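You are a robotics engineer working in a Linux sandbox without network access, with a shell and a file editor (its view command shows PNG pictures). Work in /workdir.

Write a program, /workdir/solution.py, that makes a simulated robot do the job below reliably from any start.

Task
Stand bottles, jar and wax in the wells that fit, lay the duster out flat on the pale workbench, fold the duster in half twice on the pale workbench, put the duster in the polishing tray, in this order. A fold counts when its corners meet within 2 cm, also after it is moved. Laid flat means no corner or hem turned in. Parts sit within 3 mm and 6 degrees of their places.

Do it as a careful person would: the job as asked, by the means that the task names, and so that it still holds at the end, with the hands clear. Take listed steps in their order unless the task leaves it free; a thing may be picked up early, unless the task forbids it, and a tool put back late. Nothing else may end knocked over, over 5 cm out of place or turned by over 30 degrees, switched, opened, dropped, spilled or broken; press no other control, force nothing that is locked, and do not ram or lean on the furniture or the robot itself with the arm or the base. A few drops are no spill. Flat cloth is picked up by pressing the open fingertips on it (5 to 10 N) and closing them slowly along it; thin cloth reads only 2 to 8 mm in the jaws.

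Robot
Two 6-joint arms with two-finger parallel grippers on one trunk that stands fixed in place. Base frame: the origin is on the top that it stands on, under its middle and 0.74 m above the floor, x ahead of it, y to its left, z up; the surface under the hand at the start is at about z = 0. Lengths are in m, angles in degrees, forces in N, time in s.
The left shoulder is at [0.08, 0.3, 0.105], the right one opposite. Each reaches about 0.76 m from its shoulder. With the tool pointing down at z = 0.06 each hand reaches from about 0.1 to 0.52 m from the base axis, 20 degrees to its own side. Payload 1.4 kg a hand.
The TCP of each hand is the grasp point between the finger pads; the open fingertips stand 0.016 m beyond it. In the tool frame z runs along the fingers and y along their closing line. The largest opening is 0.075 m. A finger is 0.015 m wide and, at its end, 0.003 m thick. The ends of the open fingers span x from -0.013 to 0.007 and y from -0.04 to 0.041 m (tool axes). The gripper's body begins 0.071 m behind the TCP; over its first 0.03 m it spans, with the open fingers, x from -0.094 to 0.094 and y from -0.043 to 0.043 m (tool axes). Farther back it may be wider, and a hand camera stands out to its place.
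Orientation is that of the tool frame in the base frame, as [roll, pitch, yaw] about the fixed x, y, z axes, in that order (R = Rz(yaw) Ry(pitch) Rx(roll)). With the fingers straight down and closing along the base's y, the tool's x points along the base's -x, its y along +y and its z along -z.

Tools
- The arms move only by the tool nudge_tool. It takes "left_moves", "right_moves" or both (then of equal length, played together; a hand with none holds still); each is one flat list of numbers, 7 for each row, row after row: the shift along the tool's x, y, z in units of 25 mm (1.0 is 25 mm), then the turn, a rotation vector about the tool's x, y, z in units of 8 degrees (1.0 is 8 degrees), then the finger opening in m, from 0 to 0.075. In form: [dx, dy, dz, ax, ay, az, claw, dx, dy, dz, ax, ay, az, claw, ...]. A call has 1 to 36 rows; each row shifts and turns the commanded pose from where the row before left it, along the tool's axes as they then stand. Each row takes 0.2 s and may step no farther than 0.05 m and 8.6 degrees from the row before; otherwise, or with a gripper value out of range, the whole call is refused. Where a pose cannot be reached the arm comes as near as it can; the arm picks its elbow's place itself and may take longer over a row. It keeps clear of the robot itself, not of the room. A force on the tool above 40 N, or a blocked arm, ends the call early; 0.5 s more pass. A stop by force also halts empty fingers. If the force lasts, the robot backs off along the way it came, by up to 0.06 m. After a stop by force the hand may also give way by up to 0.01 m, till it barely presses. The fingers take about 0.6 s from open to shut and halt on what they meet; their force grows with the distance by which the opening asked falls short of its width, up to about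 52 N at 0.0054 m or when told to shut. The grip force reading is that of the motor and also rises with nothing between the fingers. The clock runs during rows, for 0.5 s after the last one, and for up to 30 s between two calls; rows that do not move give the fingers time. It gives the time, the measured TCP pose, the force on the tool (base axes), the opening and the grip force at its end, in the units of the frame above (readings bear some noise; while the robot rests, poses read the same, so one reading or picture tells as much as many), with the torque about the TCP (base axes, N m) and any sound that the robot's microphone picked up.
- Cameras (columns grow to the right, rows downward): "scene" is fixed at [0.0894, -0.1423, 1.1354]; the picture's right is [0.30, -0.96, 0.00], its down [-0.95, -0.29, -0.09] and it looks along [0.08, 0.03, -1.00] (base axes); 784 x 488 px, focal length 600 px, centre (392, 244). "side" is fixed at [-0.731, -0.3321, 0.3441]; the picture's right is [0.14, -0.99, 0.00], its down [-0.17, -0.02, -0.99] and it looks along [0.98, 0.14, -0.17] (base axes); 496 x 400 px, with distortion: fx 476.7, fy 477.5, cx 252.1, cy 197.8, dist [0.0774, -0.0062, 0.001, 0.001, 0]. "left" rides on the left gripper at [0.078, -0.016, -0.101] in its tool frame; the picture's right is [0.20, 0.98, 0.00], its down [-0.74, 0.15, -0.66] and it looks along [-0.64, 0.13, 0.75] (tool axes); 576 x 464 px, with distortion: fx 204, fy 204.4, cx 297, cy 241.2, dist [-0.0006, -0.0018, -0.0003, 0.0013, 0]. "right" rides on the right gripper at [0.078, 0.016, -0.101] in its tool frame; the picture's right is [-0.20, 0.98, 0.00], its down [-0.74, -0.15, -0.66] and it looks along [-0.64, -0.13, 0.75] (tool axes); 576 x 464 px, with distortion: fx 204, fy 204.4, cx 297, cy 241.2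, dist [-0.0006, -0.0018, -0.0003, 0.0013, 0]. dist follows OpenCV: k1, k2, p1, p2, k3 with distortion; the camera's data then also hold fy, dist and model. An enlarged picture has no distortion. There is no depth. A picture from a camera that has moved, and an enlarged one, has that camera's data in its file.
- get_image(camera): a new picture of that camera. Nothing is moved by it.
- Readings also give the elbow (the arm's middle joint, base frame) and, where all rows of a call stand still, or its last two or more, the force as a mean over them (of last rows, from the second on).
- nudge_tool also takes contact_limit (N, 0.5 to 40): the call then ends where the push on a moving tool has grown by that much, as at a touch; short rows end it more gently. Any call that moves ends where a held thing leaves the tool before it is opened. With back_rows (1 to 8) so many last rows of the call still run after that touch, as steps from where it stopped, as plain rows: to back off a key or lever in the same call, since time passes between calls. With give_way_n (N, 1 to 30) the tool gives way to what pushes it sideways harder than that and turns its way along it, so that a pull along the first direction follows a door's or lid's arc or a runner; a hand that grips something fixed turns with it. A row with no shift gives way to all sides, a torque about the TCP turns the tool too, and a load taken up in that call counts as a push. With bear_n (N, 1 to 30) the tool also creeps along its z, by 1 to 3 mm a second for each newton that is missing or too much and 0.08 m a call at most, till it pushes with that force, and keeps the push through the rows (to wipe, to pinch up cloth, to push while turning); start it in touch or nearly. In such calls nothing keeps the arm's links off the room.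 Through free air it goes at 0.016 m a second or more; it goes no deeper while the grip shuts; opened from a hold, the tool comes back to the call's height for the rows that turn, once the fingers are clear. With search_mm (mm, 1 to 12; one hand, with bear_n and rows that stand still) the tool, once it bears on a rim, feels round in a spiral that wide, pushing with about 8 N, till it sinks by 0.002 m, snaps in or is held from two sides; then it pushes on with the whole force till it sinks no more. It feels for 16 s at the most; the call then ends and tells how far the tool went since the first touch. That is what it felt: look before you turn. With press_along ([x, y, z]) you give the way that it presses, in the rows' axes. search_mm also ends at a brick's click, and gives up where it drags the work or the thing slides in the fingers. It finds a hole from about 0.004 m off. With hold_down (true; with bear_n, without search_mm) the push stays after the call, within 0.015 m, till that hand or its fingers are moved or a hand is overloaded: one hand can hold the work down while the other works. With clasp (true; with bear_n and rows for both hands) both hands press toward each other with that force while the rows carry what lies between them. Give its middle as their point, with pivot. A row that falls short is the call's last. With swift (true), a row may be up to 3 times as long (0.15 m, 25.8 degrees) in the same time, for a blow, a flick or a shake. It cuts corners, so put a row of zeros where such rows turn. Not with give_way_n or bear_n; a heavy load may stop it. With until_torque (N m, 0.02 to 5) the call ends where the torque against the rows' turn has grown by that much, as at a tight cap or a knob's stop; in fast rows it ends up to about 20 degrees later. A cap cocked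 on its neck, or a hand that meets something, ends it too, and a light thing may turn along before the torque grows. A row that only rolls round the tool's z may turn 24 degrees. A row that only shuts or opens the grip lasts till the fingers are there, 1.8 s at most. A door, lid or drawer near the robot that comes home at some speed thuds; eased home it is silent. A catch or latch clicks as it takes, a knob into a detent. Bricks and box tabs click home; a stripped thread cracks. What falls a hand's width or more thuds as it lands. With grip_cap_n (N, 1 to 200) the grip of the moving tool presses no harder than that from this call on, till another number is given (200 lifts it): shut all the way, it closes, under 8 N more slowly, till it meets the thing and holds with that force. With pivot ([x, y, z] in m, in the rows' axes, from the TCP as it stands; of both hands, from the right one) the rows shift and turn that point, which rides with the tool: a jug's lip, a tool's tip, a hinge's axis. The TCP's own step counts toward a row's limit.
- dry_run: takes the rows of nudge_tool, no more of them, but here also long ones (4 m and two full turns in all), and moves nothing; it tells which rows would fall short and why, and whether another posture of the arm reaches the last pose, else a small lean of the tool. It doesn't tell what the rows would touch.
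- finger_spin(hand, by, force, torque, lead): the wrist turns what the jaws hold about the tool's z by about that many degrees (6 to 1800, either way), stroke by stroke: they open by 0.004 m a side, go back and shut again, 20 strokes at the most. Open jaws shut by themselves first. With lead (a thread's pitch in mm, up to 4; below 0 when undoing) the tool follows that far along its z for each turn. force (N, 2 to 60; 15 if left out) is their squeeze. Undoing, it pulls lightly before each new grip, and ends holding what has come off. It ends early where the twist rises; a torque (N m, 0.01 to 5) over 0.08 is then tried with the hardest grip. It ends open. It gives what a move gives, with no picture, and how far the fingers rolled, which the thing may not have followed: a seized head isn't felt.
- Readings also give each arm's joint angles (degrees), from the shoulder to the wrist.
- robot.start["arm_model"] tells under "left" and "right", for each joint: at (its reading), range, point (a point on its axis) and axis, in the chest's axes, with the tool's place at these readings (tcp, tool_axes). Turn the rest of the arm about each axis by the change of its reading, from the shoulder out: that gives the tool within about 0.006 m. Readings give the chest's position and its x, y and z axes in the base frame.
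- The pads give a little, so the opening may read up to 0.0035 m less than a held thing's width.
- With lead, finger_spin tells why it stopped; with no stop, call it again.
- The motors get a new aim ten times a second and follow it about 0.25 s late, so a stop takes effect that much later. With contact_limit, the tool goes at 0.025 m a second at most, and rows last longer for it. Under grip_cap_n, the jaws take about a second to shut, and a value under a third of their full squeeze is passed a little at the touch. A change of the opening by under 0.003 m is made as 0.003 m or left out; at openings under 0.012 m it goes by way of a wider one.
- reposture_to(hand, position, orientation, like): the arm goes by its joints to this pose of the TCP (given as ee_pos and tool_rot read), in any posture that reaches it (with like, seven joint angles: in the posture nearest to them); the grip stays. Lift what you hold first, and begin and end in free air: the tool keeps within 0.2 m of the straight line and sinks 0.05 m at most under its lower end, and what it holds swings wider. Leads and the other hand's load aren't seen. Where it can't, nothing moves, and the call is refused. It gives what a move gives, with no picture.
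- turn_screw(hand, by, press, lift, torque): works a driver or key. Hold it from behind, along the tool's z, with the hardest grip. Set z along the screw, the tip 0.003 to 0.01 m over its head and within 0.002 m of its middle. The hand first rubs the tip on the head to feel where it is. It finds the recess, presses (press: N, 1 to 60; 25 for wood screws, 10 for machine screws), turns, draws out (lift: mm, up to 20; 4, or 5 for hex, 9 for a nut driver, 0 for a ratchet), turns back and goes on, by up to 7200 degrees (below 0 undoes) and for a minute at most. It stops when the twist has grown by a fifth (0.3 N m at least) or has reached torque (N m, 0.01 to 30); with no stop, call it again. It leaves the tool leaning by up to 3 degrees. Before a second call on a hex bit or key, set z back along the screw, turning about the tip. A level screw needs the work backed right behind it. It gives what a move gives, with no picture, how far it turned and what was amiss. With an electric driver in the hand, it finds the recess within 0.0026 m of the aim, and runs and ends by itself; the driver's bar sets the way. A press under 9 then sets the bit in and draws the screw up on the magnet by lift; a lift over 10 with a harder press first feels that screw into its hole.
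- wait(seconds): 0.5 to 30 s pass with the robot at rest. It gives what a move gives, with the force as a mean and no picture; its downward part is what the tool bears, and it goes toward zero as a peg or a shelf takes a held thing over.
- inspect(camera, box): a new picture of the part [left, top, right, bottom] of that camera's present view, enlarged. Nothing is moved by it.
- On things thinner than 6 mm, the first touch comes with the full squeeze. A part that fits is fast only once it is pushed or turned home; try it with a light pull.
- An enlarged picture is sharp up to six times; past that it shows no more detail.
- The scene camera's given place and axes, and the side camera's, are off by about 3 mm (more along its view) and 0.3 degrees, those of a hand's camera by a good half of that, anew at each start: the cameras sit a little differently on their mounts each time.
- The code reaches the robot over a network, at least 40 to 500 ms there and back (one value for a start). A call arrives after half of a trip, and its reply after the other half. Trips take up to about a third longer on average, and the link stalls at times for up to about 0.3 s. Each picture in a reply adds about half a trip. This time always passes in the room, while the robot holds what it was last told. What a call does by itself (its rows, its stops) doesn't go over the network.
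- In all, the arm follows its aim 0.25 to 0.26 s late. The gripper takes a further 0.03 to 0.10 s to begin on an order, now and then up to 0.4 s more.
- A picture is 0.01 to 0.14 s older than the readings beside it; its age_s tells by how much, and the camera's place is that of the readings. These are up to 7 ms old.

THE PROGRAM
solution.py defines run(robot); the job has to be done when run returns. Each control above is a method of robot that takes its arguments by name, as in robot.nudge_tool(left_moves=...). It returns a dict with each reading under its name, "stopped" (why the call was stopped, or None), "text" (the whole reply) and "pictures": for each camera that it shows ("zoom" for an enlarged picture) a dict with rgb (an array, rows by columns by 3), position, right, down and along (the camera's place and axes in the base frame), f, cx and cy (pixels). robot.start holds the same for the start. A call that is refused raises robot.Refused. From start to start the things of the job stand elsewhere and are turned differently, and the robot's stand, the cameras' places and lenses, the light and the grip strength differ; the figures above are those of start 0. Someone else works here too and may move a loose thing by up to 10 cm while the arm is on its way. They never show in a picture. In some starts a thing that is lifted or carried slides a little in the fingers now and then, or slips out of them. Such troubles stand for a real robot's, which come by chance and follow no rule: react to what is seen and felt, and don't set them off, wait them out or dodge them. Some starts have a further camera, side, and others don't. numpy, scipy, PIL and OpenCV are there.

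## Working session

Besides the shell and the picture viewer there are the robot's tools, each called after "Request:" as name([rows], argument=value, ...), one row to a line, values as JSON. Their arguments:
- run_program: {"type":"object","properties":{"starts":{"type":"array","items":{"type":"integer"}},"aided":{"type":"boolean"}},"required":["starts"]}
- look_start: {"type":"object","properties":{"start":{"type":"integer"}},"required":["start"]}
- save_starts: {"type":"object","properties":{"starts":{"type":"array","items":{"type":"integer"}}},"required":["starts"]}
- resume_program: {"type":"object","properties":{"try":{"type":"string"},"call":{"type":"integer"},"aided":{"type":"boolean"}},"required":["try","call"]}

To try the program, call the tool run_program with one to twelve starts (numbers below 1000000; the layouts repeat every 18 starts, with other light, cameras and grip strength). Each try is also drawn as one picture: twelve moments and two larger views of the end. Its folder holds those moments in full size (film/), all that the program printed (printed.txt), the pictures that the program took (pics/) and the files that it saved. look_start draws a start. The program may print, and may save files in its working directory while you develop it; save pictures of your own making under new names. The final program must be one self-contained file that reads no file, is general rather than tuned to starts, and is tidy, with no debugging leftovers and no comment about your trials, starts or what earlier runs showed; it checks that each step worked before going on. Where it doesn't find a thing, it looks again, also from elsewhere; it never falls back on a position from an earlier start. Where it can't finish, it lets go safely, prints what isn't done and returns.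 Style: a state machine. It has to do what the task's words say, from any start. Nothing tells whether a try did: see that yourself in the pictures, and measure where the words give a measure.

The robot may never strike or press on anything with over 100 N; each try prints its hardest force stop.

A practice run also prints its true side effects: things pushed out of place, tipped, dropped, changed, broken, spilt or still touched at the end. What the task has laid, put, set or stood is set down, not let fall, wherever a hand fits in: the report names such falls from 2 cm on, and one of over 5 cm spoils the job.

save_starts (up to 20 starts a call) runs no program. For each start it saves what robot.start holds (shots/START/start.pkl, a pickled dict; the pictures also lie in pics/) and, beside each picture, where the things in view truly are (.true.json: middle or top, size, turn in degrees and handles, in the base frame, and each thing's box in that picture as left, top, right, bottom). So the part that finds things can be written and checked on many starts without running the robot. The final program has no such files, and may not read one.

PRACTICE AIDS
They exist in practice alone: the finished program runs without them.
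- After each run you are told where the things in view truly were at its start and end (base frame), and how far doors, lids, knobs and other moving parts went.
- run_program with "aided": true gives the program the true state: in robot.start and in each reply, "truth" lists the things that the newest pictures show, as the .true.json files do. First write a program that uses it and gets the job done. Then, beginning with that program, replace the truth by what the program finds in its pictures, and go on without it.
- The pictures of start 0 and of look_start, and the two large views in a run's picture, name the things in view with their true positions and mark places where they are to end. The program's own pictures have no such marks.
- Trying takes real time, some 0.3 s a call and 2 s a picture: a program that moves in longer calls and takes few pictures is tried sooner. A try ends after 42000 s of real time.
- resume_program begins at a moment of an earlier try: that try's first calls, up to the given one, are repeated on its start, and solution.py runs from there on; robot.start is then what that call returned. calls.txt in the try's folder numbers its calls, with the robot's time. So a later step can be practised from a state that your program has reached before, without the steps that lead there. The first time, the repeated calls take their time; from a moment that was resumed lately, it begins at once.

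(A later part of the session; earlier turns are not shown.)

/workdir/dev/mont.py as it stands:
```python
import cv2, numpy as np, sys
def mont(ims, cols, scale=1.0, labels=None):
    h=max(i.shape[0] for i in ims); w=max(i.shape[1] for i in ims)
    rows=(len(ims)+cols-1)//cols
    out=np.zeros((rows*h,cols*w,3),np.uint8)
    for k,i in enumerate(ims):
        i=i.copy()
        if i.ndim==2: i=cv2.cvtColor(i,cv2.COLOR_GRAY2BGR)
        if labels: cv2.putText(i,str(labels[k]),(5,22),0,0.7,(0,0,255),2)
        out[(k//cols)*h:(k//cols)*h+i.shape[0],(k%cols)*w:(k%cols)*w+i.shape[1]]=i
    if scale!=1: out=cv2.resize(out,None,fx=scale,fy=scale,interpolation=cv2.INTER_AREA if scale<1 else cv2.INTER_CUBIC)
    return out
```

```bash
cd /workdir && cat parts/55_wells.py parts/60_cloth.py
```

```text
# ------------------------------------------------------ standing the containers

LOW_CARRY, HIGH_CARRY, GRIP_FORCE = 0.028, 0.115, 20


def find_containers(room):
    """Measure the places of the tray and the containers, looking wider and from elsewhere if need be."""
    rig, tray = room.rig, room.tray
    missing = set(tray.find_containers(find_tray(room)))
    if missing:
        around = patch(tray.middle - 0.25, tray.middle + 0.25)
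        room.clear_view(around)
        missing &= set(tray.find_containers(rig.close_up("scene", rig.scene, around)))
    for arm in rig.arms:
        if missing and arm.calibrated:
            missing &= set(tray.find_containers(look_at(room, arm, tray.outline(0.05))))
    if missing:
        raise Setback("not seen standing: " + ", ".join(thing.name for thing in missing))


class Errand:
    """The way on which one hand takes a container to its well: stops of the container's foot, and the hand's yaws."""

    def __init__(self, room, arm, thing, lean):
        self.room, self.arm, self.thing, self.lean = room, arm, thing, lean
        self.wide, self.loose = 2 * thing.radius + 0.018, 2 * thing.radius + 0.008
        self.clear = (thing.height - thing.grip_height + 0.034) * UP
        self.stops, self.yaws = [], (0, 0)

    def pose(self, foot, yaw):
        return foot + self.thing.grip_height * UP, attitude(yaw, self.lean)

    def ease(self, foot, yaw, width):
        """How freely the arm stands in a pose, from 1 down; it cannot below 0."""
        q = self.arm.joints_for(*self.pose(foot, yaw))
        if slack(q) < 3:
            return -1.0
        gap = self.room.clearance(self.arm, q, width, touching=True, spare=self.thing, others=False)
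        return min((slack(q) - 3) / 10, (gap - 0.002) / 0.015, 1.0)

    def yaws_at(self, foot, width):
        """The yaws with which the hand can go down round the container at a place, each with its ease."""
        bearing = self.arm.bearing(foot)
        eases = [(min(self.ease(foot + k * self.clear, yaw, width) for k in (0, 0.5, 1)), yaw)
                 for yaw in bearing + np.arange(-105, 106, 7.5)]
        return sorted(((ease - abs(yaw - bearing) / 500, yaw) for ease, yaw in eases if ease > 0), reverse=True)

    def course(self):
        """Foot places and yaws, a short way apart, from stop to stop."""
        feet = [a + (b - a) * t for a, b in zip(self.stops, self.stops[1:])
                for t in np.linspace(0, 1, 2 + int(dist(a, b) / 0.015))[1:]]
        return list(zip(feet, np.linspace(*self.yaws, len(feet))))

    def free(self):
        """Whether hand and container pass all else on their course."""
        tray, thing = self.room.tray, self.thing
        others = [t for t in tray.containers if t is not thing]
        course = self.course()
        return (all(foot[2] > t.foot[2] + t.height + 0.01 or dist(foot[:2], t.foot[:2]) > t.radius + thing.radius + 0.012
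                    for foot, _ in course for t in others)
                and all(self.ease(foot, yaw, 2 * thing.radius) > 0 for foot, yaw in course))

    def plan(self, height):
        """Choose stops and yaws for carrying at a height; gives the ease of the way, or None."""
        tray, thing = self.room.tray, self.thing
        start, goal = thing.foot, tray.well(thing)
        level = max(FLOOR + height, RIM_TOP + 0.014 if tray.gap(start) > 0 else 0)
        takes, puts = self.yaws_at(start, self.wide), self.yaws_at(goal, self.loose)
        pairs = sorted(itertools.product(takes[:8], puts[:8]), key=lambda p: abs(p[0][1] - p[1][1]) / 300 - p[0][0] - p[1][0])
        detours = [[]] + [[place] for place in tray.to_base(patch((-0.08, -0.05), (0.08, 0.05), 3))]
        for (take, put), detour in itertools.product(pairs[:12:3], detours):
            self.stops, self.yaws = [vec(place[:2], level) for place in (start, *detour, goal)], (take[1], put[1])
            if self.free():
                return min(take[0], put[0])
        return None

    def take(self):
        arm, thing = self.arm, self.thing
        p, R = self.pose(thing.foot, self.yaws[0])
        self.room.travel(arm, arm.joints_for(p + self.clear, R), self.wide)
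        arm.settle(p + self.clear, R)
        cam = hand_picture(self.room.rig, arm)
        place, shown = thing.fit_top(cam, np.dstack(tints(cam["rgb"], 0.6)), thing.foot + thing.height * UP)
        if shown < 0.35 or dist(place, thing.foot[:2]) > 0.005:
            raise Setback(f"the {thing.name} is not where it was")
        if arm.follow([(p, R)], step=0.015, contact_limit=10):
            raise Setback(f"the fingers met something at the {thing.name}")
        arm.settle(p, R)
        arm.hold(0.0, 3, grip_cap_n=GRIP_FORCE)
        self.check_grip()

    def check_grip(self):
        self.arm.holding = abs(self.arm.reading("width") + 0.0015 - 2 * self.thing.radius) < 0.005
        if not self.arm.holding:
            raise Setback(f"the {self.thing.name} is not in the fingers")

    def carry(self, course):
        stopped = self.arm.follow([self.pose(*stop) for stop in course], step=0.02)
        self.check_grip()
        if stopped:
            raise Setback(f"the {self.thing.name} met something")

    def insert(self):
        """Lower the container into its well, feeling for it if it bears on the rim; tells whether it went in."""
        arm, well = self.arm, self.room.tray.well(self.thing)
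        p, R = self.pose(well, self.yaws[1])
        down = (R.T @ -UP).tolist()
        arm.settle(p + 0.021 * UP, R)
        arm.follow([(p + 0.003 * UP, R)], step=0.005, contact_limit=8)
        for options in ({}, {"search_mm": 5}, {"search_mm": 8}):
            arm.hold(rows=5, bear_n=5, press_along=down, **options)
            if arm.pose()[0][2] < p[2] + 0.005:
                return True
        return False

    def let_go(self):
        self.arm.hold(self.loose, 2, grip_cap_n=200)
        self.arm.holding = False
        self.arm.shift(self.clear, step=0.012)

    def run(self):
        """Take the container to its well; if it does not go in, stand it where it was."""
        arm, thing = self.arm, self.thing
        course = [(self.stops[0], self.yaws[0])] + self.course()
        try:
            self.take()
            self.carry(course)
            if not self.insert():
                self.carry(course[::-1])
                raise Setback(f"the {thing.name} did not go into its well")
        finally:
            if arm.holding and arm.pose()[0][2] > FLOOR + thing.grip_height + 0.005:
                arm.shift((thing.grip_height - arm.pose()[0][2]) * UP, step=0.005, contact_limit=8)
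            self.let_go()


def next_errand(room):
    """The errand for a container that is not yet in its well: low and upright if any can be."""
    waiting = [thing for thing in room.tray.containers if not room.tray.seated(thing)]
    for height, thing in itertools.product((LOW_CARRY, HIGH_CARRY), waiting):
        options = []
        for lean, arm in itertools.product((0, 12, -12, 24, 36), room.rig.arms):
            errand = Errand(room, arm, thing, lean)
            ease = errand.plan(height)
            if ease is not None:
                options.append((ease - abs(lean) / 60, errand))
                if ease > 0.6:
                    break
        if options:
            return max(options, key=lambda option: option[0])[1]
    raise Setback("no container can be taken to its well")

# ------------------------------------------------------------ seeing the duster

SIDE = 0.356


class Tip:
    """A pointed place of the duster's outline, with the directions of its two flanks."""

    def __init__(self, index, place, rays):
        self.index, self.place, self.rays = index, place, rays
        self.inward = heading(rays[0] + rays[1])
        self.angle = abs(wrap(heading(rays[0]) - heading(rays[1])))


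class Stretch:
    """A fairly straight part of the outline between two tips, and how well it lies along the weave."""

    def __init__(self, ends, outward, bulge, along_weave):
        self.ends, self.outward, self.bulge, self.along_weave = ends, outward, bulge, along_weave
        self.length = dist(ends[0].place, ends[1].place)
        self.middle = (ends[0].place + ends[1].place) / 2
        self.merit = (min(self.length, 0.34) / 0.1 + 2 * along_weave - bulge / 0.02
                      - sum(abs(tip.angle - 90) for tip in ends) / 60 - max(self.length - 0.37, 0) / 0.03)


class Outline:
    """The duster as one picture shows it, laid out on the bench."""

    def __init__(self, cam, grid, searched, blocked, level=0.003):
        self.grid, places = grid, grid.places()
        self.rgb, seen = grid.picture(cam, level)
        self.seen = seen & (sample(blocked, project(cam, np.dstack([places, 0 * seen]))) == 0)
        cloth = (yellower_than_wood(self.rgb, self.seen) > 0.2) & seen & searched
        labels, _ = ndimage.label(ndimage.binary_opening(cloth, iterations=2))
        self.mask = ndimage.binary_fill_holes(labels == 1 + np.argmax(np.bincount(labels.ravel(), minlength=2)[1:]))
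        self.share = self.mask.sum() * grid.cell ** 2 / SIDE ** 2
        if self.share < 0.015:
            raise Setback("the duster is not to be seen")
        contour = max(cv2.findContours(self.mask.astype(np.uint8), cv2.RETR_EXTERNAL, cv2.CHAIN_APPROX_NONE)[0], key=len)
        self.rim = grid.place(contour[:, 0, ::-1])
        self.cells = places[self.mask]
        self.middle = self.cells.mean(0)
        self.depth = ndimage.distance_transform_edt(self.mask) * grid.cell
        self.in_view = grid.read(ndimage.binary_erosion(self.seen, iterations=int(0.008 / grid.cell)), self.rim)

    def tips(self):
        """The outline's pointed places that lie in plain view."""
        disc = np.hypot(*(np.indices((41, 41)) - 20)) * self.grid.cell < 0.025
        angles = 360 * self.grid.read(cv2.filter2D(self.mask.astype(np.float32), -1, disc / disc.sum()), self.rim) - 8
        tips = []
        for k in np.flatnonzero((angles == ndimage.minimum_filter1d(angles, 31, mode="wrap")) & (angles < 145) & self.in_view):
            flanks = [self.rim[(k + way * np.arange(5, 28)) % len(self.rim)] for way in (1, -1)]
            middles = [flank.mean(0) for flank in flanks]
            rays = [np.linalg.svd(flank - middle)[2][0] for flank, middle in zip(flanks, middles)]
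            rays = [ray * np.sign(ray @ (middle - self.rim[k])) for ray, middle in zip(rays, middles)]
            apex = middles[0] + rays[0] * np.linalg.lstsq(np.transpose(rays), middles[1] - middles[0], rcond=None)[0][0]
            if all(dist(self.rim[k], tip.place) > 0.015 for tip in tips):
                tips.append(Tip(k, apex if dist(apex, self.rim[k]) < 0.007 else self.rim[k], rays))
        return tips

    def weave(self):
        """For each cell, the strength of the red check line through it times e to the 4i(its heading)."""
        red = tints(self.rgb, 1.2)[1]
        xx, xy, yy = (cv2.Sobel(red, cv2.CV_32F, 2 - k, k, ksize=5) for k in (2, 1, 0))
        bend = (xx - yy + 2j * xy)[self.mask]
        strength = np.minimum(abs(bend), np.maximum(-(xx + yy)[self.mask], 0)) * (self.depth[self.mask] > 0.006)
        return np.maximum(strength - 2 * np.median(abs(bend)), 0) * np.exp(2j * np.angle(bend))

    def stretches(self):
        weave, found = self.weave(), []
        for a, b in itertools.permutations(self.tips(), 2):
            along, length = unit(b.place - a.place), dist(a.place, b.place)
            across = np.array([-along[1], along[0]])
            bulge = abs((np.roll(self.rim, -a.index, 0)[:(b.index - a.index) % len(self.rim) + 1] - a.place) @ across).max()
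            if length > 0.13 and bulge < 0.012 + 0.06 * length:
                run, depth = ((self.cells - a.place) @ np.column_stack([along, across])).T
                lines = weave[(run > 0) & (run < length) & (abs(depth) < 0.06)]
                match = (lines.sum() * np.exp(-4j * np.radians(heading(along)))).real / (abs(lines).sum() + 1e-9)
                found.append(Stretch((a, b), across * np.sign((a.place - self.middle) @ across), bulge, match))
        return found

    def on_check_line(self, place, along):
        """The place moved sideways onto the red line that runs near it for some way along a direction."""
        offsets, across = np.arange(-0.014, 0.0141, 0.0005), toward(heading(along) + 90)
        places = place + offsets[:, None, None] * across + np.linspace(-0.005, 0.025, 15)[:, None] * along
        redness = sample(tints(self.rgb, 0.8)[1], self.grid.index(places)[..., ::-1] + 0.5).mean(1)
        return place + offsets[redness.argmax()] * across

    def spot(self, tip, yaw, width):
        """The place nearest to a tip where both open fingers come down on cloth, or None."""
        near = self.cells[np.linalg.norm(self.cells - tip.place, axis=1) < 0.06]
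        soles = np.array([side * width / 2 * toward(yaw + 90) + end * 0.005 * toward(yaw) for side in (-1, 1) for end in (-1, 1)])
        near = near[self.grid.read(self.depth, near[:, None] + soles).min(1) > 0.008]
        return near[np.linalg.norm(near - tip.place, axis=1).argmin()] if len(near) else None


class Sheet:
    """The four-sided figure that fits an outline best, and how far the outline strays from it."""

    def __init__(self, outline):
        rim = outline.rim
        centre, self.size, turn = cv2.minAreaRect(rim.astype(np.float32))
        corners = cv2.boxPoints((centre, self.size, turn)).astype(float)
        for _ in range(2):
            sides = []
            for a, b in zip(corners, np.roll(corners, -1, 0)):
                run, off = (rim - a) @ unit(b - a) / dist(a, b), (rim - a) @ toward(heading(b - a) + 90)
                near = rim[(run > 0.08) & (run < 0.92) & (abs(off) < 0.04)]
                line = cv2.fitLine((1000 * (near if len(near) > 10 else np.array([a, b]))).astype(np.float32), cv2.DIST_L1, 0, 0.01, 0.01)
                dx, dy, x, y = line.ravel()
                sides.append(vec(-dy, dx, (dy * x - dx * y) / 1000))
            crossings = np.cross(np.roll(sides, 1, 0), sides)
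            corners = crossings[:, :2] / crossings[:, 2:]
        self.corners, following = corners, np.roll(corners, -1, 0)
        self.lengths = np.linalg.norm(following - corners, axis=1)
        self.midpoints = (corners + following) / 2
        border = np.vstack([corners + (following - corners) * t for t in np.linspace(0, 1, 100)])
        gaps = np.linalg.norm(border[:, None] - rim, axis=2)
        self.stray = max(gaps.min(0).max(), gaps.min(1).max())
        self.whole = outline.in_view.all()

    def fits(self, long, short, under, over, stray):
        """Whether it is a rectangle of these sides, within so much under and over, and the outline keeps to it."""
        excess = np.sort(self.lengths) - [short, short, long, long]
        return bool(self.whole and excess.min() > -under and excess.max() < over and self.stray < stray)


def outline_in(room, cam, low, high, cell=0.0015, level=0.003):
    """The outline of the duster within a rectangle of the bench, or None."""
    grid = Grid(low, high, cell)
    searched = (room.tray.gap(grid.places()) > 0.008) & (grid.places()[..., 0] < room.front + 0.04)
    blocked = room.arm_mask(cam) if cam["position"][2] > 0.9 else finger_mask(cam["rgb"])
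    try:
        return Outline(cam, grid, searched, blocked, level)
    except Setback:
        return None


def search_duster(room):
    """The duster's rough outline, sought over all the bench: from above, past the arms, then with the hand cameras."""
    rig, bench = room.rig, ((-0.1, -0.9), (0.75, 0.9), 0.004, 0.015)

    def views():
        yield rig.picture("scene")
        room.clear_view(np.vstack([patch((0.1, y - 0.15), (0.45, y + 0.15)) for y in (-0.55, 0.55)]))
        yield rig.picture("scene")
        for y, arm in itertools.product((0.55, 0.1), rig.arms):
            yield look_at(room, arm, patch((0.1, arm.side * y - 0.15), (0.45, arm.side * y + 0.15)))

    for cam in views():
        outline = outline_in(room, cam, *bench)
        if outline:
            return outline
    raise Setback("the duster is not to be seen")


def see_duster(room, low, high, level=0.003):
    """The duster's outline, from an enlarged picture of where it should lie, or else of where it is found."""
    rig, low, high = room.rig, vec(low), vec(high)
    for _ in range(3):
        room.clear_view(patch(low, high))
        cam = rig.close_up("scene", rig.scene, patch(low - 0.03, high + 0.03))
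        room.survey(cam)
        outline = outline_in(room, cam, low - 0.03, high + 0.03, level=level)
        rim = (outline or search_duster(room)).rim
        if outline and outline.in_view.all():
            return outline
        covered = outline and (rim.min(0) > low).all() and (rim.max(0) < high).all()
        low, high = rim.min(0) - 0.04, rim.max(0) + 0.04
        if covered:
            break
    arm = rig.arms[0 if rim[:, 1].mean() > 0 else 1]
    other = outline_in(room, look_at(room, arm, patch(low, high)), low - 0.03, high + 0.03, level=level)
    if other and (other.in_view.all() or not outline):
        return other
    if not outline:
        raise Setback("the duster is not to be seen")
    return outline
```

```bash
cd /workdir && cat parts/70_hands.py parts/80_spread.py parts/90_job.py
```

```text
# ---------------------------------------------------------- handling the duster

HOVER = 0.05


class Pinch:
    """A way to pinch cloth: the tool's pose with its open fingertips on the bench, and its drift in closing."""

    def __init__(self, arm, spot, yaw, lean, width, drift=(0, 0)):
        self.arm, self.spot, self.yaw, self.lean, self.width = arm, spot, yaw, lean, width
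        self.R = attitude(yaw, lean)
        self.p = vec(spot, 0) - self.R @ FINGERTIP
        self.drift = vec(drift, 0)
        self.end = spot + self.drift[:2]

    def pose(self, height=0.0, shut=False):
        return self.p + height * UP + shut * self.drift, self.R

    def postures(self):
        """Joint angles and openings: hovering, set down, and shut."""
        return [(self.arm.joints_for(*self.pose(z, shut)), 0.0 if shut else self.width)
                for z, shut in ((HOVER, False), (0, False), (0, True))]

    def balls(self):
        return [self.arm.spheres(q, width) for q, width in self.postures]


def downward(pinches):
    """The way down in the axes of the hands that make these pinches."""
    return unit(sum(pinch.R.T @ -UP for pinch in pinches)).tolist()


class Hands:
    """Pinching, carrying and laying cloth with one arm or both."""

    def __init__(self, room):
        self.room, self.rig = room, room.rig

    def holders(self):
        return [arm for arm in self.rig.arms if arm.holding]

    def pinches(self, arm, spot, yaw, width, drift=(0, 0)):
        """The pinches on a spot that an arm can make, by their lean about the closing line, upright first."""
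        for lean in sorted(range(-45, 46, 5), key=abs):
            pinch = Pinch(arm, spot, yaw, lean, width, drift)
            if all(slack(q) > 3 for q, _ in pinch.postures) and all(
                    self.room.clearance(arm, q, w, touching=True, others=False) > 0.004 for q, w in pinch.postures):
                yield pinch

    @staticmethod
    def apart(both):
        return all(ball_gap(a, b) > 0.028 for a, b in itertools.product(*(pinch.balls for pinch in both)))

    def together(self, left, right):
        """Of the pinches open to the two hands, the most upright two that keep the arms apart, or None."""
        return next(filter(self.apart, sorted(itertools.product(left, right), key=lambda both: sum(p.lean ** 2 for p in both))), None)

    def take(self, pinches, force=7):
        """Press the open fingertips on the cloth and close them slowly."""
        rig, arms, width = self.rig, [pinch.arm for pinch in pinches], pinches[0].width
        for pinch in pinches:
            self.room.make_way(pinch.arm, [pinch.postures[1][0]])
        for pinch in pinches:
            self.room.travel(pinch.arm, pinch.postures[0][0], width)
        rig.follow(arms, [[pinch.pose(0.025) for pinch in pinches]], step=0.02)
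        rig.settle(arms, [pinch.pose(0.025) for pinch in pinches])
        rig.follow(arms, [[pinch.pose(0.006) for pinch in pinches]], step=0.008)
        self.stroke(pinches, [width] * 10 + list(np.arange(width, 0.0125, -0.004)) + [0.0] * 4, force)
        rig.hold(arms, rows=2, grip_cap_n=40)
        rig.rise(arms, 0.008, grip_cap_n=200)
        for arm, pinch in zip(arms, pinches):
            arm.attitude, arm.holding = (pinch.yaw, pinch.lean), arm.reading("width") > 0.001
        if not all(arm.holding for arm in arms):
            self.undo(pinches)
            rig.rise(arms, 0.04)
            raise Setback("a pinch took no cloth")

    def stroke(self, pinches, widths, force):
        """Press on the bench while the opening runs through the widths and the hands drift along."""
        arms, widths = [pinch.arm for pinch in pinches], np.array(widths)
        for _ in range(4):
            paths = [[pinch.arm.joints_for(p + pinch.drift * (widths[0] - width) / pinch.width, R) for width in widths]
                     for pinch, (p, R) in zip(pinches, (arm.aimed() for arm in arms))]
            if not self.rig.play(arms, paths, widths, bear_n=force, press_along=downward(pinches)):
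                break
            widths = widths[abs(widths - np.mean([arm.reading("width") for arm in arms])).argmin():]

    def undo(self, pinches):
        """Undo pinches on the bench: the opening fingers spread the gathered cloth again."""
        width = pinches[0].width
        self.rig.follow([pinch.arm for pinch in pinches], [[pinch.pose(0.006, shut=True) for pinch in pinches]], step=0.008)
        self.stroke(pinches, [0.0] * 8 + list(np.arange(0.013, width, 0.004)) + [width] * 2, 5)
        for pinch in pinches:
            pinch.arm.holding = False

    def let_go(self, arms, width=0.03):
        self.rig.hold(arms, width, 2)
        for arm in arms:
            arm.holding = False
        self.rig.rise(arms, 0.04)

    def pose(self, arm, tip, roll, lean, liked=0):
        """The pose with the fingertips at a place whose outward pitch is nearest to the liked one."""
        for pitch in sorted(range(-30, 100, 2), key=lambda pitch: abs(pitch - liked)):
            R = rot_z(arm.bearing(tip)) @ rot_y(-pitch) @ attitude(roll, lean)
            q = arm.joints_for(tip - R @ FINGERTIP, R)
            if slack(q) > 4 and self.room.clearance(arm, q, 0.0, touching=True, others=False) > 0.004:
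                return tip - R @ FINGERTIP, R
        raise Setback(f"the {arm.name} hand cannot get to {np.round(tip, 2)}")

    def course(self, arms, stations):
        """The arms' poses, a short way apart, through stations that give (x, y, z, yaw, lean) for each fingertip."""
        stops = np.array([[vec(at[:3], wrap(at[3] - arm.bearing(at)), at[4]) for arm, at in zip(arms, station)]
                          for station in stations])
        poses = []
        for last, move in zip(stops, np.diff(stops, axis=0)):
            count = int(1 + max(np.linalg.norm(move[:, :3], axis=1).max() / 0.05, abs(move[:, 3]).max() / 15))
            for k in range(1, count + 1):
                poses.append(self.poses(arms, last + move * k / count))
        return poses

    def poses(self, arms, stop):
        """Poses for (x, y, z, roll, lean) of each hand; two hands pitch as far as it takes to keep them apart."""
        for pitch in range(0, 61, 6):
            poses = [self.pose(arm, at[:3], np.clip(at[3], -105, 105), at[4], pitch) for arm, at in zip(arms, stop)]
            if len(arms) == 1 or self.gap([arm.joints_for(*pose) for arm, pose in zip(arms, poses)]) > 0.025:
                return poses
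        raise Setback("the arms would meet")

    def gap(self, joints, width=0.0):
        return ball_gap(*(arm.spheres(q, width) for arm, q in zip(self.rig.arms, joints)))

    def carry(self, arms, stations, step=0.03, last=()):
        paths = lines(arms, [*self.course(arms, [[vec(arm.tip(), arm.attitude) for arm in arms], *stations]), *last], step, 6)
        if len(arms) == 1:
            self.room.make_way(arms[0], paths[0][::3])
        self.run(arms, paths)
        for arm, at in zip(arms, stations[-1]):
            arm.attitude = at[3:]

    def run(self, arms, paths, **options):
        stopped = self.rig.play(arms, paths, **options)
        for arm in arms:
            arm.holding = arm.holding and arm.reading("width") > 0.001
        if stopped or not all(arm.holding for arm in arms):
            raise Setback(stopped or "the duster slipped out of the fingers")

    def shake(self, arms, times):
        """Jerk the hanging cloth up and down so that its tangles drop out."""
        poses = [arm.aimed() for arm in arms]
        drops = (0.06, 0.0) * times + (0.0,) * 4
        self.run(arms, [[arm.joints_for(p - drop * UP, R) for drop in drops] for arm, (p, R) in zip(arms, poses)], swift=True)


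# --------------------------------------------------------- spreading the duster

PINCH, TAUT, NEAR_HEM = 0.05, 0.37, 0.145


def bar(middle, z, span, yaws, turn=0.0, leans=(0, 0)):
    """A station for both hands, a span apart on a line that is turned from the y axis."""
    return [vec(middle + side * span / 2 * toward(90 + turn), z, yaw + turn, lean)
            for side, yaw, lean in zip((1, -1), yaws, leans)]


class Pair:
    """Two pinches and the way on which they lift the cloth until it hangs across the robot's front."""

    def __init__(self, pinches, turn, centre_y):
        self.pinches, self.turn, self.centre_y = pinches, turn, centre_y
        self.yaws = [pinch.yaw - turn for pinch in pinches]
        line = pinches[0].end - pinches[1].end
        self.span = np.linalg.norm(line) - 0.004
        middle, goal, slant = pinches[1].end + line / 2, vec(0.37, centre_y), wrap(heading(line) - 90)
        self.lift = [bar(middle + (goal - middle) * t, 0.06 + 0.2 * t, self.span, [y + (turn - slant) * (1 - t) for y in self.yaws],
                         slant * (1 - t), [pinch.lean * (1 - t) for pinch in pinches]) for t in np.linspace(0, 1, 5)]

    def at(self, x, z):
        return bar(vec(x, self.centre_y), z, self.span, self.yaws)


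class Spreader:
    """Gets the duster flat by lifting it again and again by two tips of its outline and laying it out."""

    def __init__(self, hands):
        self.hands, self.room, self.rig = hands, hands.room, hands.rig
        self.random = np.random.default_rng(0)
        self.centre_y = 0.03 * self.room.open_side
        self.near = self.rig.arms[self.room.open_side < 0]
        self.laid_outward = False

    def tip_pinches(self, arm, outline, tip, turn):
        """The pinches that an arm can make at a tip, each with its cost."""
        options = []
        for yaw, cost in ((-90, 0), (-45, 0.5), (0, 0.7), (45, 1.2)):
            yaw = turn + arm.side * yaw
            spot, closing = outline.spot(tip, yaw, PINCH), toward(yaw + 90)
            if spot is not None:
                drift = PINCH / 2 * np.clip(2 * closing @ toward(tip.inward), -1, 1) * closing
                options += [(cost + abs(pinch.lean) / 30 + dist(spot, tip.place) / 0.02, pinch)
                            for pinch in self.hands.pinches(arm, spot, yaw, PINCH, drift)]
        return options

    def plan_pair(self, outline, stretch):
        """The best way for the two hands to take a stretch by its ends, or None."""
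        hands, options = self.hands, []
        for tips in (stretch.ends, stretch.ends[::-1]):
            turn = wrap(heading(tips[0].place - tips[1].place) - 90)
            if abs(turn) < 110:
                choices = [self.tip_pinches(arm, outline, tip, turn) for arm, tip in zip(self.rig.arms, tips)]
                options += [(a + b + abs(turn) / 45, turn, left, right) for (a, left), (b, right) in itertools.product(*choices)]
        options = (option for option in sorted(options, key=lambda option: option[0]) if hands.apart(option[2:]))
        for _, turn, *pinches in itertools.islice(options, 4):
            pair = Pair(pinches, turn, self.centre_y)
            try:
                hands.course(self.rig.arms, [[vec(p.end, 0.01, p.yaw, p.lean) for p in pinches], *pair.lift, pair.at(0.24, 0.03)])
                return pair
            except Setback:
                continue
        return None

    def step(self, outline):
        """Lift and lay the duster once, in the way that promises most."""
        def merit(stretch):
            return stretch.merit - 2 * self.laid_outward * stretch.outward[0] + self.random.normal(0, 0.2)

        for stretch in sorted(outline.stretches(), key=merit, reverse=True)[:6]:
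            pair = self.plan_pair(outline, stretch)
            if pair:
                self.laid_outward = False
                flipped = stretch.outward @ toward(pair.turn) > 0
                self.hands.take(pair.pinches)
                self.hang(pair)
                if flipped and outline.share > 0.7 and pair.span > 0.28:
                    return self.lay_outward(pair)
                return self.lay_inward(pair, not flipped and pair.span > 0.26)
        self.laid_outward = False
        return self.toss(outline)

    def hang(self, pair):
        """Lift the cloth, draw it taut between the hands, and shake it out."""
        hands, arms = self.hands, self.rig.arms
        hands.carry(arms, [*pair.lift, pair.at(0.43, 0.42)])
        reached = pair.span
        while reached > pair.span - 0.015 and pair.span < TAUT:
            pair.span += 0.025
            hands.carry(arms, [pair.at(0.43, 0.42)])
            reached = dist(arms[0].tip(), arms[1].tip())
        pair.span = reached + 0.004
        hands.carry(arms, [pair.at(0.43, 0.42)])
        hands.shake(arms, 3)

    def lay_outward(self, pair):
        """Lay the cloth away from the robot, which leaves its free hem flat and near."""
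        end = min(self.room.front - 0.04, 0.56)
        stations = (0.29, 0.36), (0.28, 0.325), (0.42, 0.25), (end, 0.1), (end, 0.02)
        self.hands.carry(self.rig.arms, [pair.at(*station) for station in stations])
        self.hands.let_go(self.rig.arms)
        self.laid_outward = True

    def lay_inward(self, pair, gently):
        """Draw the cloth toward the robot, over the bench's edge if there is one, which opens what is folded under."""
        hands, arms, front = self.hands, self.rig.arms, self.room.front
        end = NEAR_HEM + PINCH + 0.008
        stations = [(front + 0.06, 0.35), (front + 0.07, 0.2), (front - 0.05, 0.1), (front - 0.15, 0.06)]
        if front > 0.64:
            stations = [(0.63, 0.36), (0.63, 0.325), (0.42, 0.21)]
        hands.carry(arms, [pair.at(*station) for station in (*stations, (end + 0.07, 0.045))])
        landing = gently and hands.together(*(
            hands.pinches(arm, at[:2] - drift, at[3], PINCH, drift) for arm, at, pinch in zip(arms, pair.at(end, 0), pair.pinches)
            for drift in [(rot_z(-pair.turn) @ pinch.drift)[:2]]))
        if landing:
            self.land(landing)
        else:
            hands.carry(arms, [pair.at(end, 0.015)])
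            hands.let_go(arms)

    def land(self, pinches):
        """Set held corners down so that they point the right way, unroll them, and draw the hem straight."""
        rig, arms = self.rig, self.rig.arms

        def pose(pinch, back, z, tilt):
            poses = ((vec(pinch.end + [back, 0], z) - R @ FINGERTIP, R) for R in (rot_y(t) @ pinch.R for t in range(tilt, -1, -4)))
            return next((pose for pose in poses if slack(pinch.arm.joints_for(*pose)) > 2), pinch.pose(z, shut=True))

        stations = (0.022, 0.035, 28), (0.012, 0.01, 28), (0, 0.007, 0)
        self.hands.run(arms, lines(arms, [[pose(pinch, *station) for pinch in pinches] for station in stations], 0.01, 5))
        self.hands.undo(pinches)
        rig.follow(arms, [[(p + [-0.015, arm.side * 0.008, 0], R) for arm in arms for p, R in [arm.aimed()]]], step=0.005,
                   bear_n=5, press_along=downward(pinches))
        rig.rise(arms, 0.04)

    def toss(self, outline):
        """Lift the duster with one hand, shake it out, and lay it down between the arms."""
        hands, arm, side = self.hands, self.near, self.near.side
        room_for_fingers = np.minimum(outline.depth[outline.mask], 0.03) + np.minimum(self.room.grid.read(self.room.clutter_gap, outline.cells), 0.1) / 3
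        merits = room_for_fingers + self.random.uniform(0, 0.006, len(outline.cells))
        pinches = (pinch for spot in outline.cells[np.argsort(-merits)[:4000:40]] for turn in (0, 45, -45, 90, -90)
                   for pinch in hands.pinches(arm, spot, arm.bearing(spot) + turn, 0.06))
        pinch = next(pinches, None)
        if pinch is None:
            raise Setback("no place on the duster is within reach")
        hands.take([pinch])
        roll, start = pinch.yaw - arm.bearing(pinch.spot), pinch.spot
        raised = arm.axis[:2] + max(arm.radius(start), 0.3) * toward(arm.bearing(start))

        def station(place, z):
            return [vec(place, z, arm.bearing(place) + roll, 0)]

        swing = [arm.axis[:2] + 0.42 * toward(angle) for angle in np.linspace(arm.bearing(start), -50 * side, 5)]
        hands.carry([arm], [[vec(start, 0.12, pinch.yaw, pinch.lean)], station(raised, 0.33), *(station(place, 0.55) for place in swing)])
        hands.shake([arm], 3)
        hands.carry([arm], [station(vec(0.33, y * side), z) for y, z in ((-0.09, 0.5), (-0.05, 0.3), (0.27, 0.03))])
        hands.let_go([arm])


# ------------------------------------------------------------ the state machine

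class Job:
    """The states of the job; each does one step, checks what it finds, and names the state that follows."""

    def __init__(self, robot):
        self.rig, self.tray = Rig(robot), Tray(make_containers())
        self.room = Room(self.rig, self.tray)
        self.hands = Hands(self.room)
        self.spreader = self.home = None

    def look(self):
        ys = sorted(y * self.room.open_side for y in (-0.17, 0.3))
        return see_duster(self.room, (0.1, ys[0]), (min(self.room.front, 0.56), ys[1]))

    def survey(self):
        rig, room, tray = self.rig, self.room, self.tray
        scene = rig.picture("scene")
        room.survey(scene)
        if tray.find(scene) < 0.3:
            room.clear_view(patch((0.1, -0.25), (0.55, 0.25)))
            raise Setback("the tray is not to be seen")
        tray.find_containers(scene)
        find_containers(room)
        return "calibrate"

    def calibrate(self):
        for arm in self.rig.arms:
            if not arm.calibrated:
                find_tray(self.room)
                calibrate(self.room, arm)
        return "stand_containers"

    def stand_containers(self):
        find_containers(self.room)
        if all(map(self.tray.seated, self.tray.containers)):
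            return "park_tray"
        next_errand(self.room).run()
        return "stand_containers"

    def park_tray(self):
        room, tray = self.room, self.tray
        if self.home is None:
            self.home = vec(tray.middle, tray.yaw)
            room.open_side = 1 if search_duster(room).middle[1] > 0 else -1
            self.spreader = Spreader(self.hands)
        find_tray(room)
        slide_tray(room, vec(0.28, -0.295 * room.open_side, tray.yaw + wrap(90 - tray.yaw, 180)))
        return "fetch_duster"

    def fetch_duster(self):
        rim = search_duster(self.room).rim
        self.spreader.toss(see_duster(self.room, rim.min(0) - 0.02, rim.max(0) + 0.02, level=0.015))
        return "spread_duster"

    def spread_duster(self):
        outline = self.look()
        if outline.middle[1] * self.room.open_side > 0.33:
            return "fetch_duster"
        if outline.share > 0.92 and Sheet(outline).fits(SIDE, SIDE, 0.014, 0.02, 0.011):
            return "done"
        self.spreader.step(outline)
        return "spread_duster"

    def let_go(self):
        """Bring what the hands hold down to the bench, open them, and raise them."""
        held = self.hands.holders()
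        try:
            if held and max(arm.tip()[2] for arm in held) > 0.05:
                self.hands.carry(held, [[vec(0.3, self.spreader.centre_y + arm.side * 0.14, 0.03, *arm.attitude) for arm in held]])
        except Setback:
            pass
        low = [arm for arm in self.rig.arms if arm.holding or arm.tip()[2] < 0.04]
        if low:
            self.hands.let_go(low)


# For each state: how often it may be entered, and what is not done if the job ends there.
STATES = {"survey": (3, "nothing is done"),
          "calibrate": (4, "nothing is done"),
          "stand_containers": (16, "the containers are not all in their wells, and the duster is not begun"),
          "park_tray": (4, "the duster is not begun"),
          "fetch_duster": (10, "the duster is not laid flat, folded or put away"),
          "spread_duster": (14, "the duster is not laid flat, folded or put away")}


def run(robot):
    job, state, entered = Job(robot), "survey", dict.fromkeys(STATES, 0)
    while state != "done":
        entered[state] += 1
        if entered[state] > STATES[state][0]:
            print("Not finished:", STATES[state][1])
            return
        try:
            state = getattr(job, state)()
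        except (Setback, robot.Refused) as trouble:
            print(f"{state}: {trouble}")
            job.let_go()
```

```bash
cd /workdir && cat dev/w.py dev/lg.py dev/mv.py
```

```text
"""dev wrapper round the real program: logs, overlays, checkpoints"""
from h import *
import core
from core import *
import traceback
class G: rec=None; job=None; t0=time.time(); stop=None
def log(*a):
    with open('log.txt','a') as f: print(G.rec.n if G.rec else '',*a,file=f)
def mm(a): return str(np.rint(1000*np.asarray(a,float)).astype(int).tolist()).replace(' ','')
def corners():
    d=G.rec.truth.get('duster',{}); return np.array(d.get('own_corners',np.zeros((4,3))))
def gaps():
    C=corners(); return [int(1000*dist(C[i],C[j])) for i,j in itertools.combinations(range(4),2)]
class QuietRec(Rec):
    def __getattr__(s,name):
        if name.startswith('__'): raise AttributeError(name)
        def call(**k):
            rep=getattr(s.r,name)(**k); s.n+=1; s.note(rep); s.last=rep
            if s.save and name in('get_image','inspect'):
                c=list(rep['pictures'].values())[0]; f=f"v{s.n:04d}_{k['camera']}{'z' if name=='inspect' else ''}"
                cv2.imwrite(f+'.png',c['rgb'][...,::-1])
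                json.dump({**{a:(b.tolist() if hasattr(b,'tolist') else b) for a,b in c.items() if a!='rgb'},'truth':rep.get('truth'),'r':s.readings},open(f+'.json','w'))
            if name in('nudge_tool','wait'):
                odd=[l for l in rep['text'].split('\n') if l.strip() and not l.startswith(('clock','left_','right_','chest','left joints','right joints','stops so far'))]
                if odd: log('   !',' | '.join(odd)[:260])
                s.readings={a:b for a,b in rep.items() if a.startswith(('left','right'))}
            return rep
        return call
def wrap_fn(owner,name,after=None,before=None):
    f=getattr(owner,name)
    def g(*a,**k):
        if before: before(*a,**k)
        r=f(*a,**k)
        if after: after(r,*a,**k)
        return r
    g.__name__=name; setattr(owner,name,g)
def overlay(o,*a,**k):
    d=G.rec.truth.get('duster',{}); g=o.grid; im=o.rgb[::-1,::-1,::-1].copy()
    def uv(q): i=g.index(q); return (int(g.shape[1]-1-i[1]),int(g.shape[0]-1-i[0]))
    for k,q in enumerate(d.get('own_corners',[])): cv2.circle(im,uv(q),3,(255,0,0),1); cv2.putText(im,str(k),uv(q),0,0.5,(255,0,0),1)
    for t in o.tips(): cv2.line(im,uv(t.place),uv(t.place+0.02*toward(t.inward)),(0,0,255),1)
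    try: s=Sheet(o); fit=f'{mm(s.lengths)} stray {1000*s.stray:.0f} whole {int(s.whole)}'
    except Exception as e: fit=repr(e)
    G.last=(f'o{G.rec.n:04d}.png',im,uv); cv2.imwrite(G.last[0],im)
    log('see',mm(corners()),d.get('lies_open'),'top',d.get('top_z'),'share %.2f'%o.share,fit,gaps())
def note_take(H,P,*a,**k):
    C=corners(); log('take',[(p.arm.name[0],mm(p.spot),int(p.yaw),p.lean,'c%d:%d'%(np.linalg.norm(C[:,:2]-p.spot,axis=1).argmin(),1000*np.linalg.norm(C[:,:2]-p.spot,axis=1).min())) for p in P])
    if hasattr(G,'last'):
        f,im,uv=G.last
        for p in P:
            a,b=(uv(p.spot+k*p.width/2*toward(p.yaw+90)) for k in(1,-1)); cv2.line(im,a,b,(0,150,0) if p.arm.side>0 else (150,0,150),2)
        cv2.imwrite(f,im)
def install():
    wrap_fn(core,'see_duster',overlay)
    wrap_fn(Hands,'take',lambda r,H,P,*a,**k:log('  widths',[p.arm.reading('width') for p in P]),note_take)
    wrap_fn(Spreader,'lay_outward',before=lambda s,p:log('  outward span %.3f turn %d'%(p.span,p.turn)))
    wrap_fn(Spreader,'lay_inward',before=lambda s,p,*g:log('  inward',*g,'span %.3f turn %d'%(p.span,p.turn)))
    wrap_fn(Errand,'run',before=lambda e:log('errand',e.thing.name,e.arm.name,e.lean,np.round(e.yaws),len(e.stops)))
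    wrap_fn(Errand,'insert',lambda r,e:log('  insert',r,mm(e.arm.pose()[0]-e.pose(e.room.tray.well(e.thing),0)[0]),e.arm.reading('width')))
    wrap_fn(Container,'fit_top',lambda r,t,cam,l,top:log('  top',mm(r[0]-top[:2]),'%.2f'%r[1]) if cam['position'][2]<0.5 else 0)
    wrap_fn(core,'find_containers',lambda r,room:log('wells',[mm((t.foot-room.tray.well(t))[:2]) for t in room.tray.containers],mm(room.tray.middle),'%.0f'%room.tray.yaw))
    wrap_fn(core,'slide_tray',lambda r,room,g:log('slid',mm(room.tray.middle),'%.0f'%room.tray.yaw,'front %.3f'%room.front))
    for name in STATES:
        def make(name,f=getattr(Job,name)):
            def g(job):
                G.job=job; rec=job.rig.robot; job.rig.robot=None
                pickle.dump((job,name,rec.n,rec.truth),open(f'ck{rec.n:04d}.pkl','wb')); job.rig.robot=rec
                log('==',name,'t=%.0f wall %.0f cpu %.0f'%(rec.clock,time.time()-G.t0,time.process_time()))
                if name==G.stop: return 'done'
                try: return f(job)
                except Exception as e:
                    log('  XX',repr(e),'<',' < '.join(fr.name for fr in traceback.extract_tb(e.__traceback__)[::-1] if fr.name!='g')); raise
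            g.__name__=name; return g
        setattr(Job,name,make(name))
def fresh(robot,stop=None):
    G.rec=QuietRec(robot); G.stop=stop; install(); core.run(G.rec); log('end')
def load_job(robot,run,n):
    job,name,n,tr=pickle.load(open(f'/workdir/runs/{run}/ck{n:04d}.pkl','rb')); G.rec=job.rig.robot=QuietRec(robot,n); G.rec.truth=tr; G.job=job
    return job,name
import sys,re
def short(l):
    for a,b in [(r'; the commanded pose.*',''),(r'stopped in row (\d+) \((\w)\w+ hand\): ',r'r\1\2 '),('the force on the tool changed by as much as was asked','touch'),('the held thing left the tool','left-tool'),('it sank and bears again, or is held from two sides','sank'),(r'the \w+ tool went since the first touch','went'),(r' \(the readings are from after the stop\)',''),(r' wall \d+ cpu \d+',''),('spread_duster','spread'),('stand_containers','stand'),('XX Setback','XX'),("'",''),(r'  +',' ')]: l=re.sub(a,b,l)
    return l.rstrip()
run=sys.argv[1]; lo,hi=map(int,sys.argv[3].split('-')) if len(sys.argv)>3 else (0,9999); pat=sys.argv[4] if len(sys.argv)>4 else ''
for s in sys.argv[2].split(','):
    print('---',s); last=None
    for l in open(f'/workdir/runs/{run}_start{s}/log.txt'):
        m=re.match(r'\d+',l)
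        if m and lo<=int(m[0])<=hi and re.search(pat,l):
            t=short(l)[:230]; k=t.split(' ',1)[-1]
            if k!=last: print(t)
            last=k
import sys,glob,os; sys.path.insert(0,'/workdir/dev')
from mont import *
run=sys.argv[1]; pat=sys.argv[2] if len(sys.argv)>2 else 'v*'; cols=int(sys.argv[3]) if len(sys.argv)>3 else 3; sc=float(sys.argv[4]) if len(sys.argv)>4 else 0.6
fs=[]
for r in sorted(glob.glob(f'/workdir/runs/{run}')):
  for p in pat.split(','): fs+=sorted(glob.glob(f'{r}/{p}.png')+glob.glob(f'{r}/{p}.jpg'))
a=int(sys.argv[5]) if len(sys.argv)>5 else 0; b=int(sys.argv[6]) if len(sys.argv)>6 else 40
print(len(fs)); fs=fs[a:b]
cv2.imwrite('/workdir/view/m.png',mont([cv2.imread(f) for f in fs],cols,sc,[(f.split('/')[3].split('start')[1]+':' if '*' in run else '')+os.path.basename(f)[:-4] for f in fs]))
```

```bash
cd /workdir && python3 dev/lg.py 084 0 140-260 | head -60; python3 dev/lg.py 084 2 100-220 | head -40; python3 dev/lg.py 084 7 100-190 | head -30
```

```text
--- 0
141 == stand t=275
143 wells [[-1,0], [0,-1], [0,-1], [0,-1]] [225,-57] 87
143 == park_tray t=278
158 ! r3l left-tool
168 ! r3l touch
222 XX(the tray did not get to its place) < slide_tray < park_tray
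222 == park_tray t=438
228 ! r3l touch
--- 2
104 top [0,1] 0.64
111 insert True [0,0,0] 0.0307
113 == stand t=203
115 wells [[0,1], [0,0], [0,0], [96,191]] [350,57] 158
115 errand oil bottle left 24 [-25. -23.] 2
120 top [1,-2] 0.75
127 ! r4l touch
128 insert True [-1,0,4] 0.0239
130 ! left hand out of reach, approached as far as the arm can: row 3 (row 3: the arm would meet the other arm; short by 0.005 m and 0.0 degrees)
130 == stand t=235
143 top [0,0] 0.78
143 top [0,0] 0.11
143 top [-1,-1] 0.94
146 wells [[-3,1], [-2,1], [-2,2], [-3,1]] [352,57] 159
146 errand shellac bottle left 24 [-49. -49.] 2
153 top [-2,0] 0.83
163 ! r4l touch
165 ! went: [-0.0044, -0.0043, -0.0147] | r5l sank
165 insert True [-6,-4,3] 0.0377
167 == stand t=314
169 wells [[-1,0], [0,0], [0,0], [-1,1]] [350,57] 158
169 == park_tray t=319
--- 7
101 top [-3,-4] 0.56
107 insert True [-1,2,-1] 0.0312
109 == stand t=179
111 wells [[0,1], [1,1], [0,2], [-210,30]] [378,-33] 268
111 errand oil bottle right 36 [70. 71.] 2
116 top [-2,-2] 0.53
124 insert True [0,1,-1] 0.0239
126 == stand t=205
128 wells [[0,1], [1,2], [1,2], [1,2]] [378,-34] 268
128 == park_tray t=207
150 ! r14r the force on the tool passed its limit at 40 N
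150 XX(the right arm met something on its way) < travel < slide_tray < park_tray
150 == park_tray t=241
152 slid [284,-288] 93 front 0.785
152 == fetch_duster t=243
154 see [[363,456,1],[258,538,6],[250,647,49],[256,535,60]] 0.19 top 0.062 share 0.16 [61,427,586,144] stray 334 whole 1 [133, 227, 145, 117, 54, 112]
154 take [(l, [309,526], 42, 25, c1:52)]
163 widths [0.0034]
169 == spread t=297
171 see [[206,245,1],[307,293,1],[356,99,1],[297,321,37]] 0.19 top 0.071 share 0.17 [211,185,122,94] stray 55 whole 1 [111, 209, 123, 200, 46, 232]
171 take [(l, [314,272], -6, 0, c1:21)]
180 widths [0.0042]
186 == spread t=341
189 see [[228,234,1],[334,317,1],[354,125,1],[325,337,20]] 0.21 top 0.062 share 0.18 [144,216,179,110] stray 51 whole 1 [134, 166, 142, 193, 29, 214]
189 take [(l, [315,285], -3, 0, c1:37)]
```

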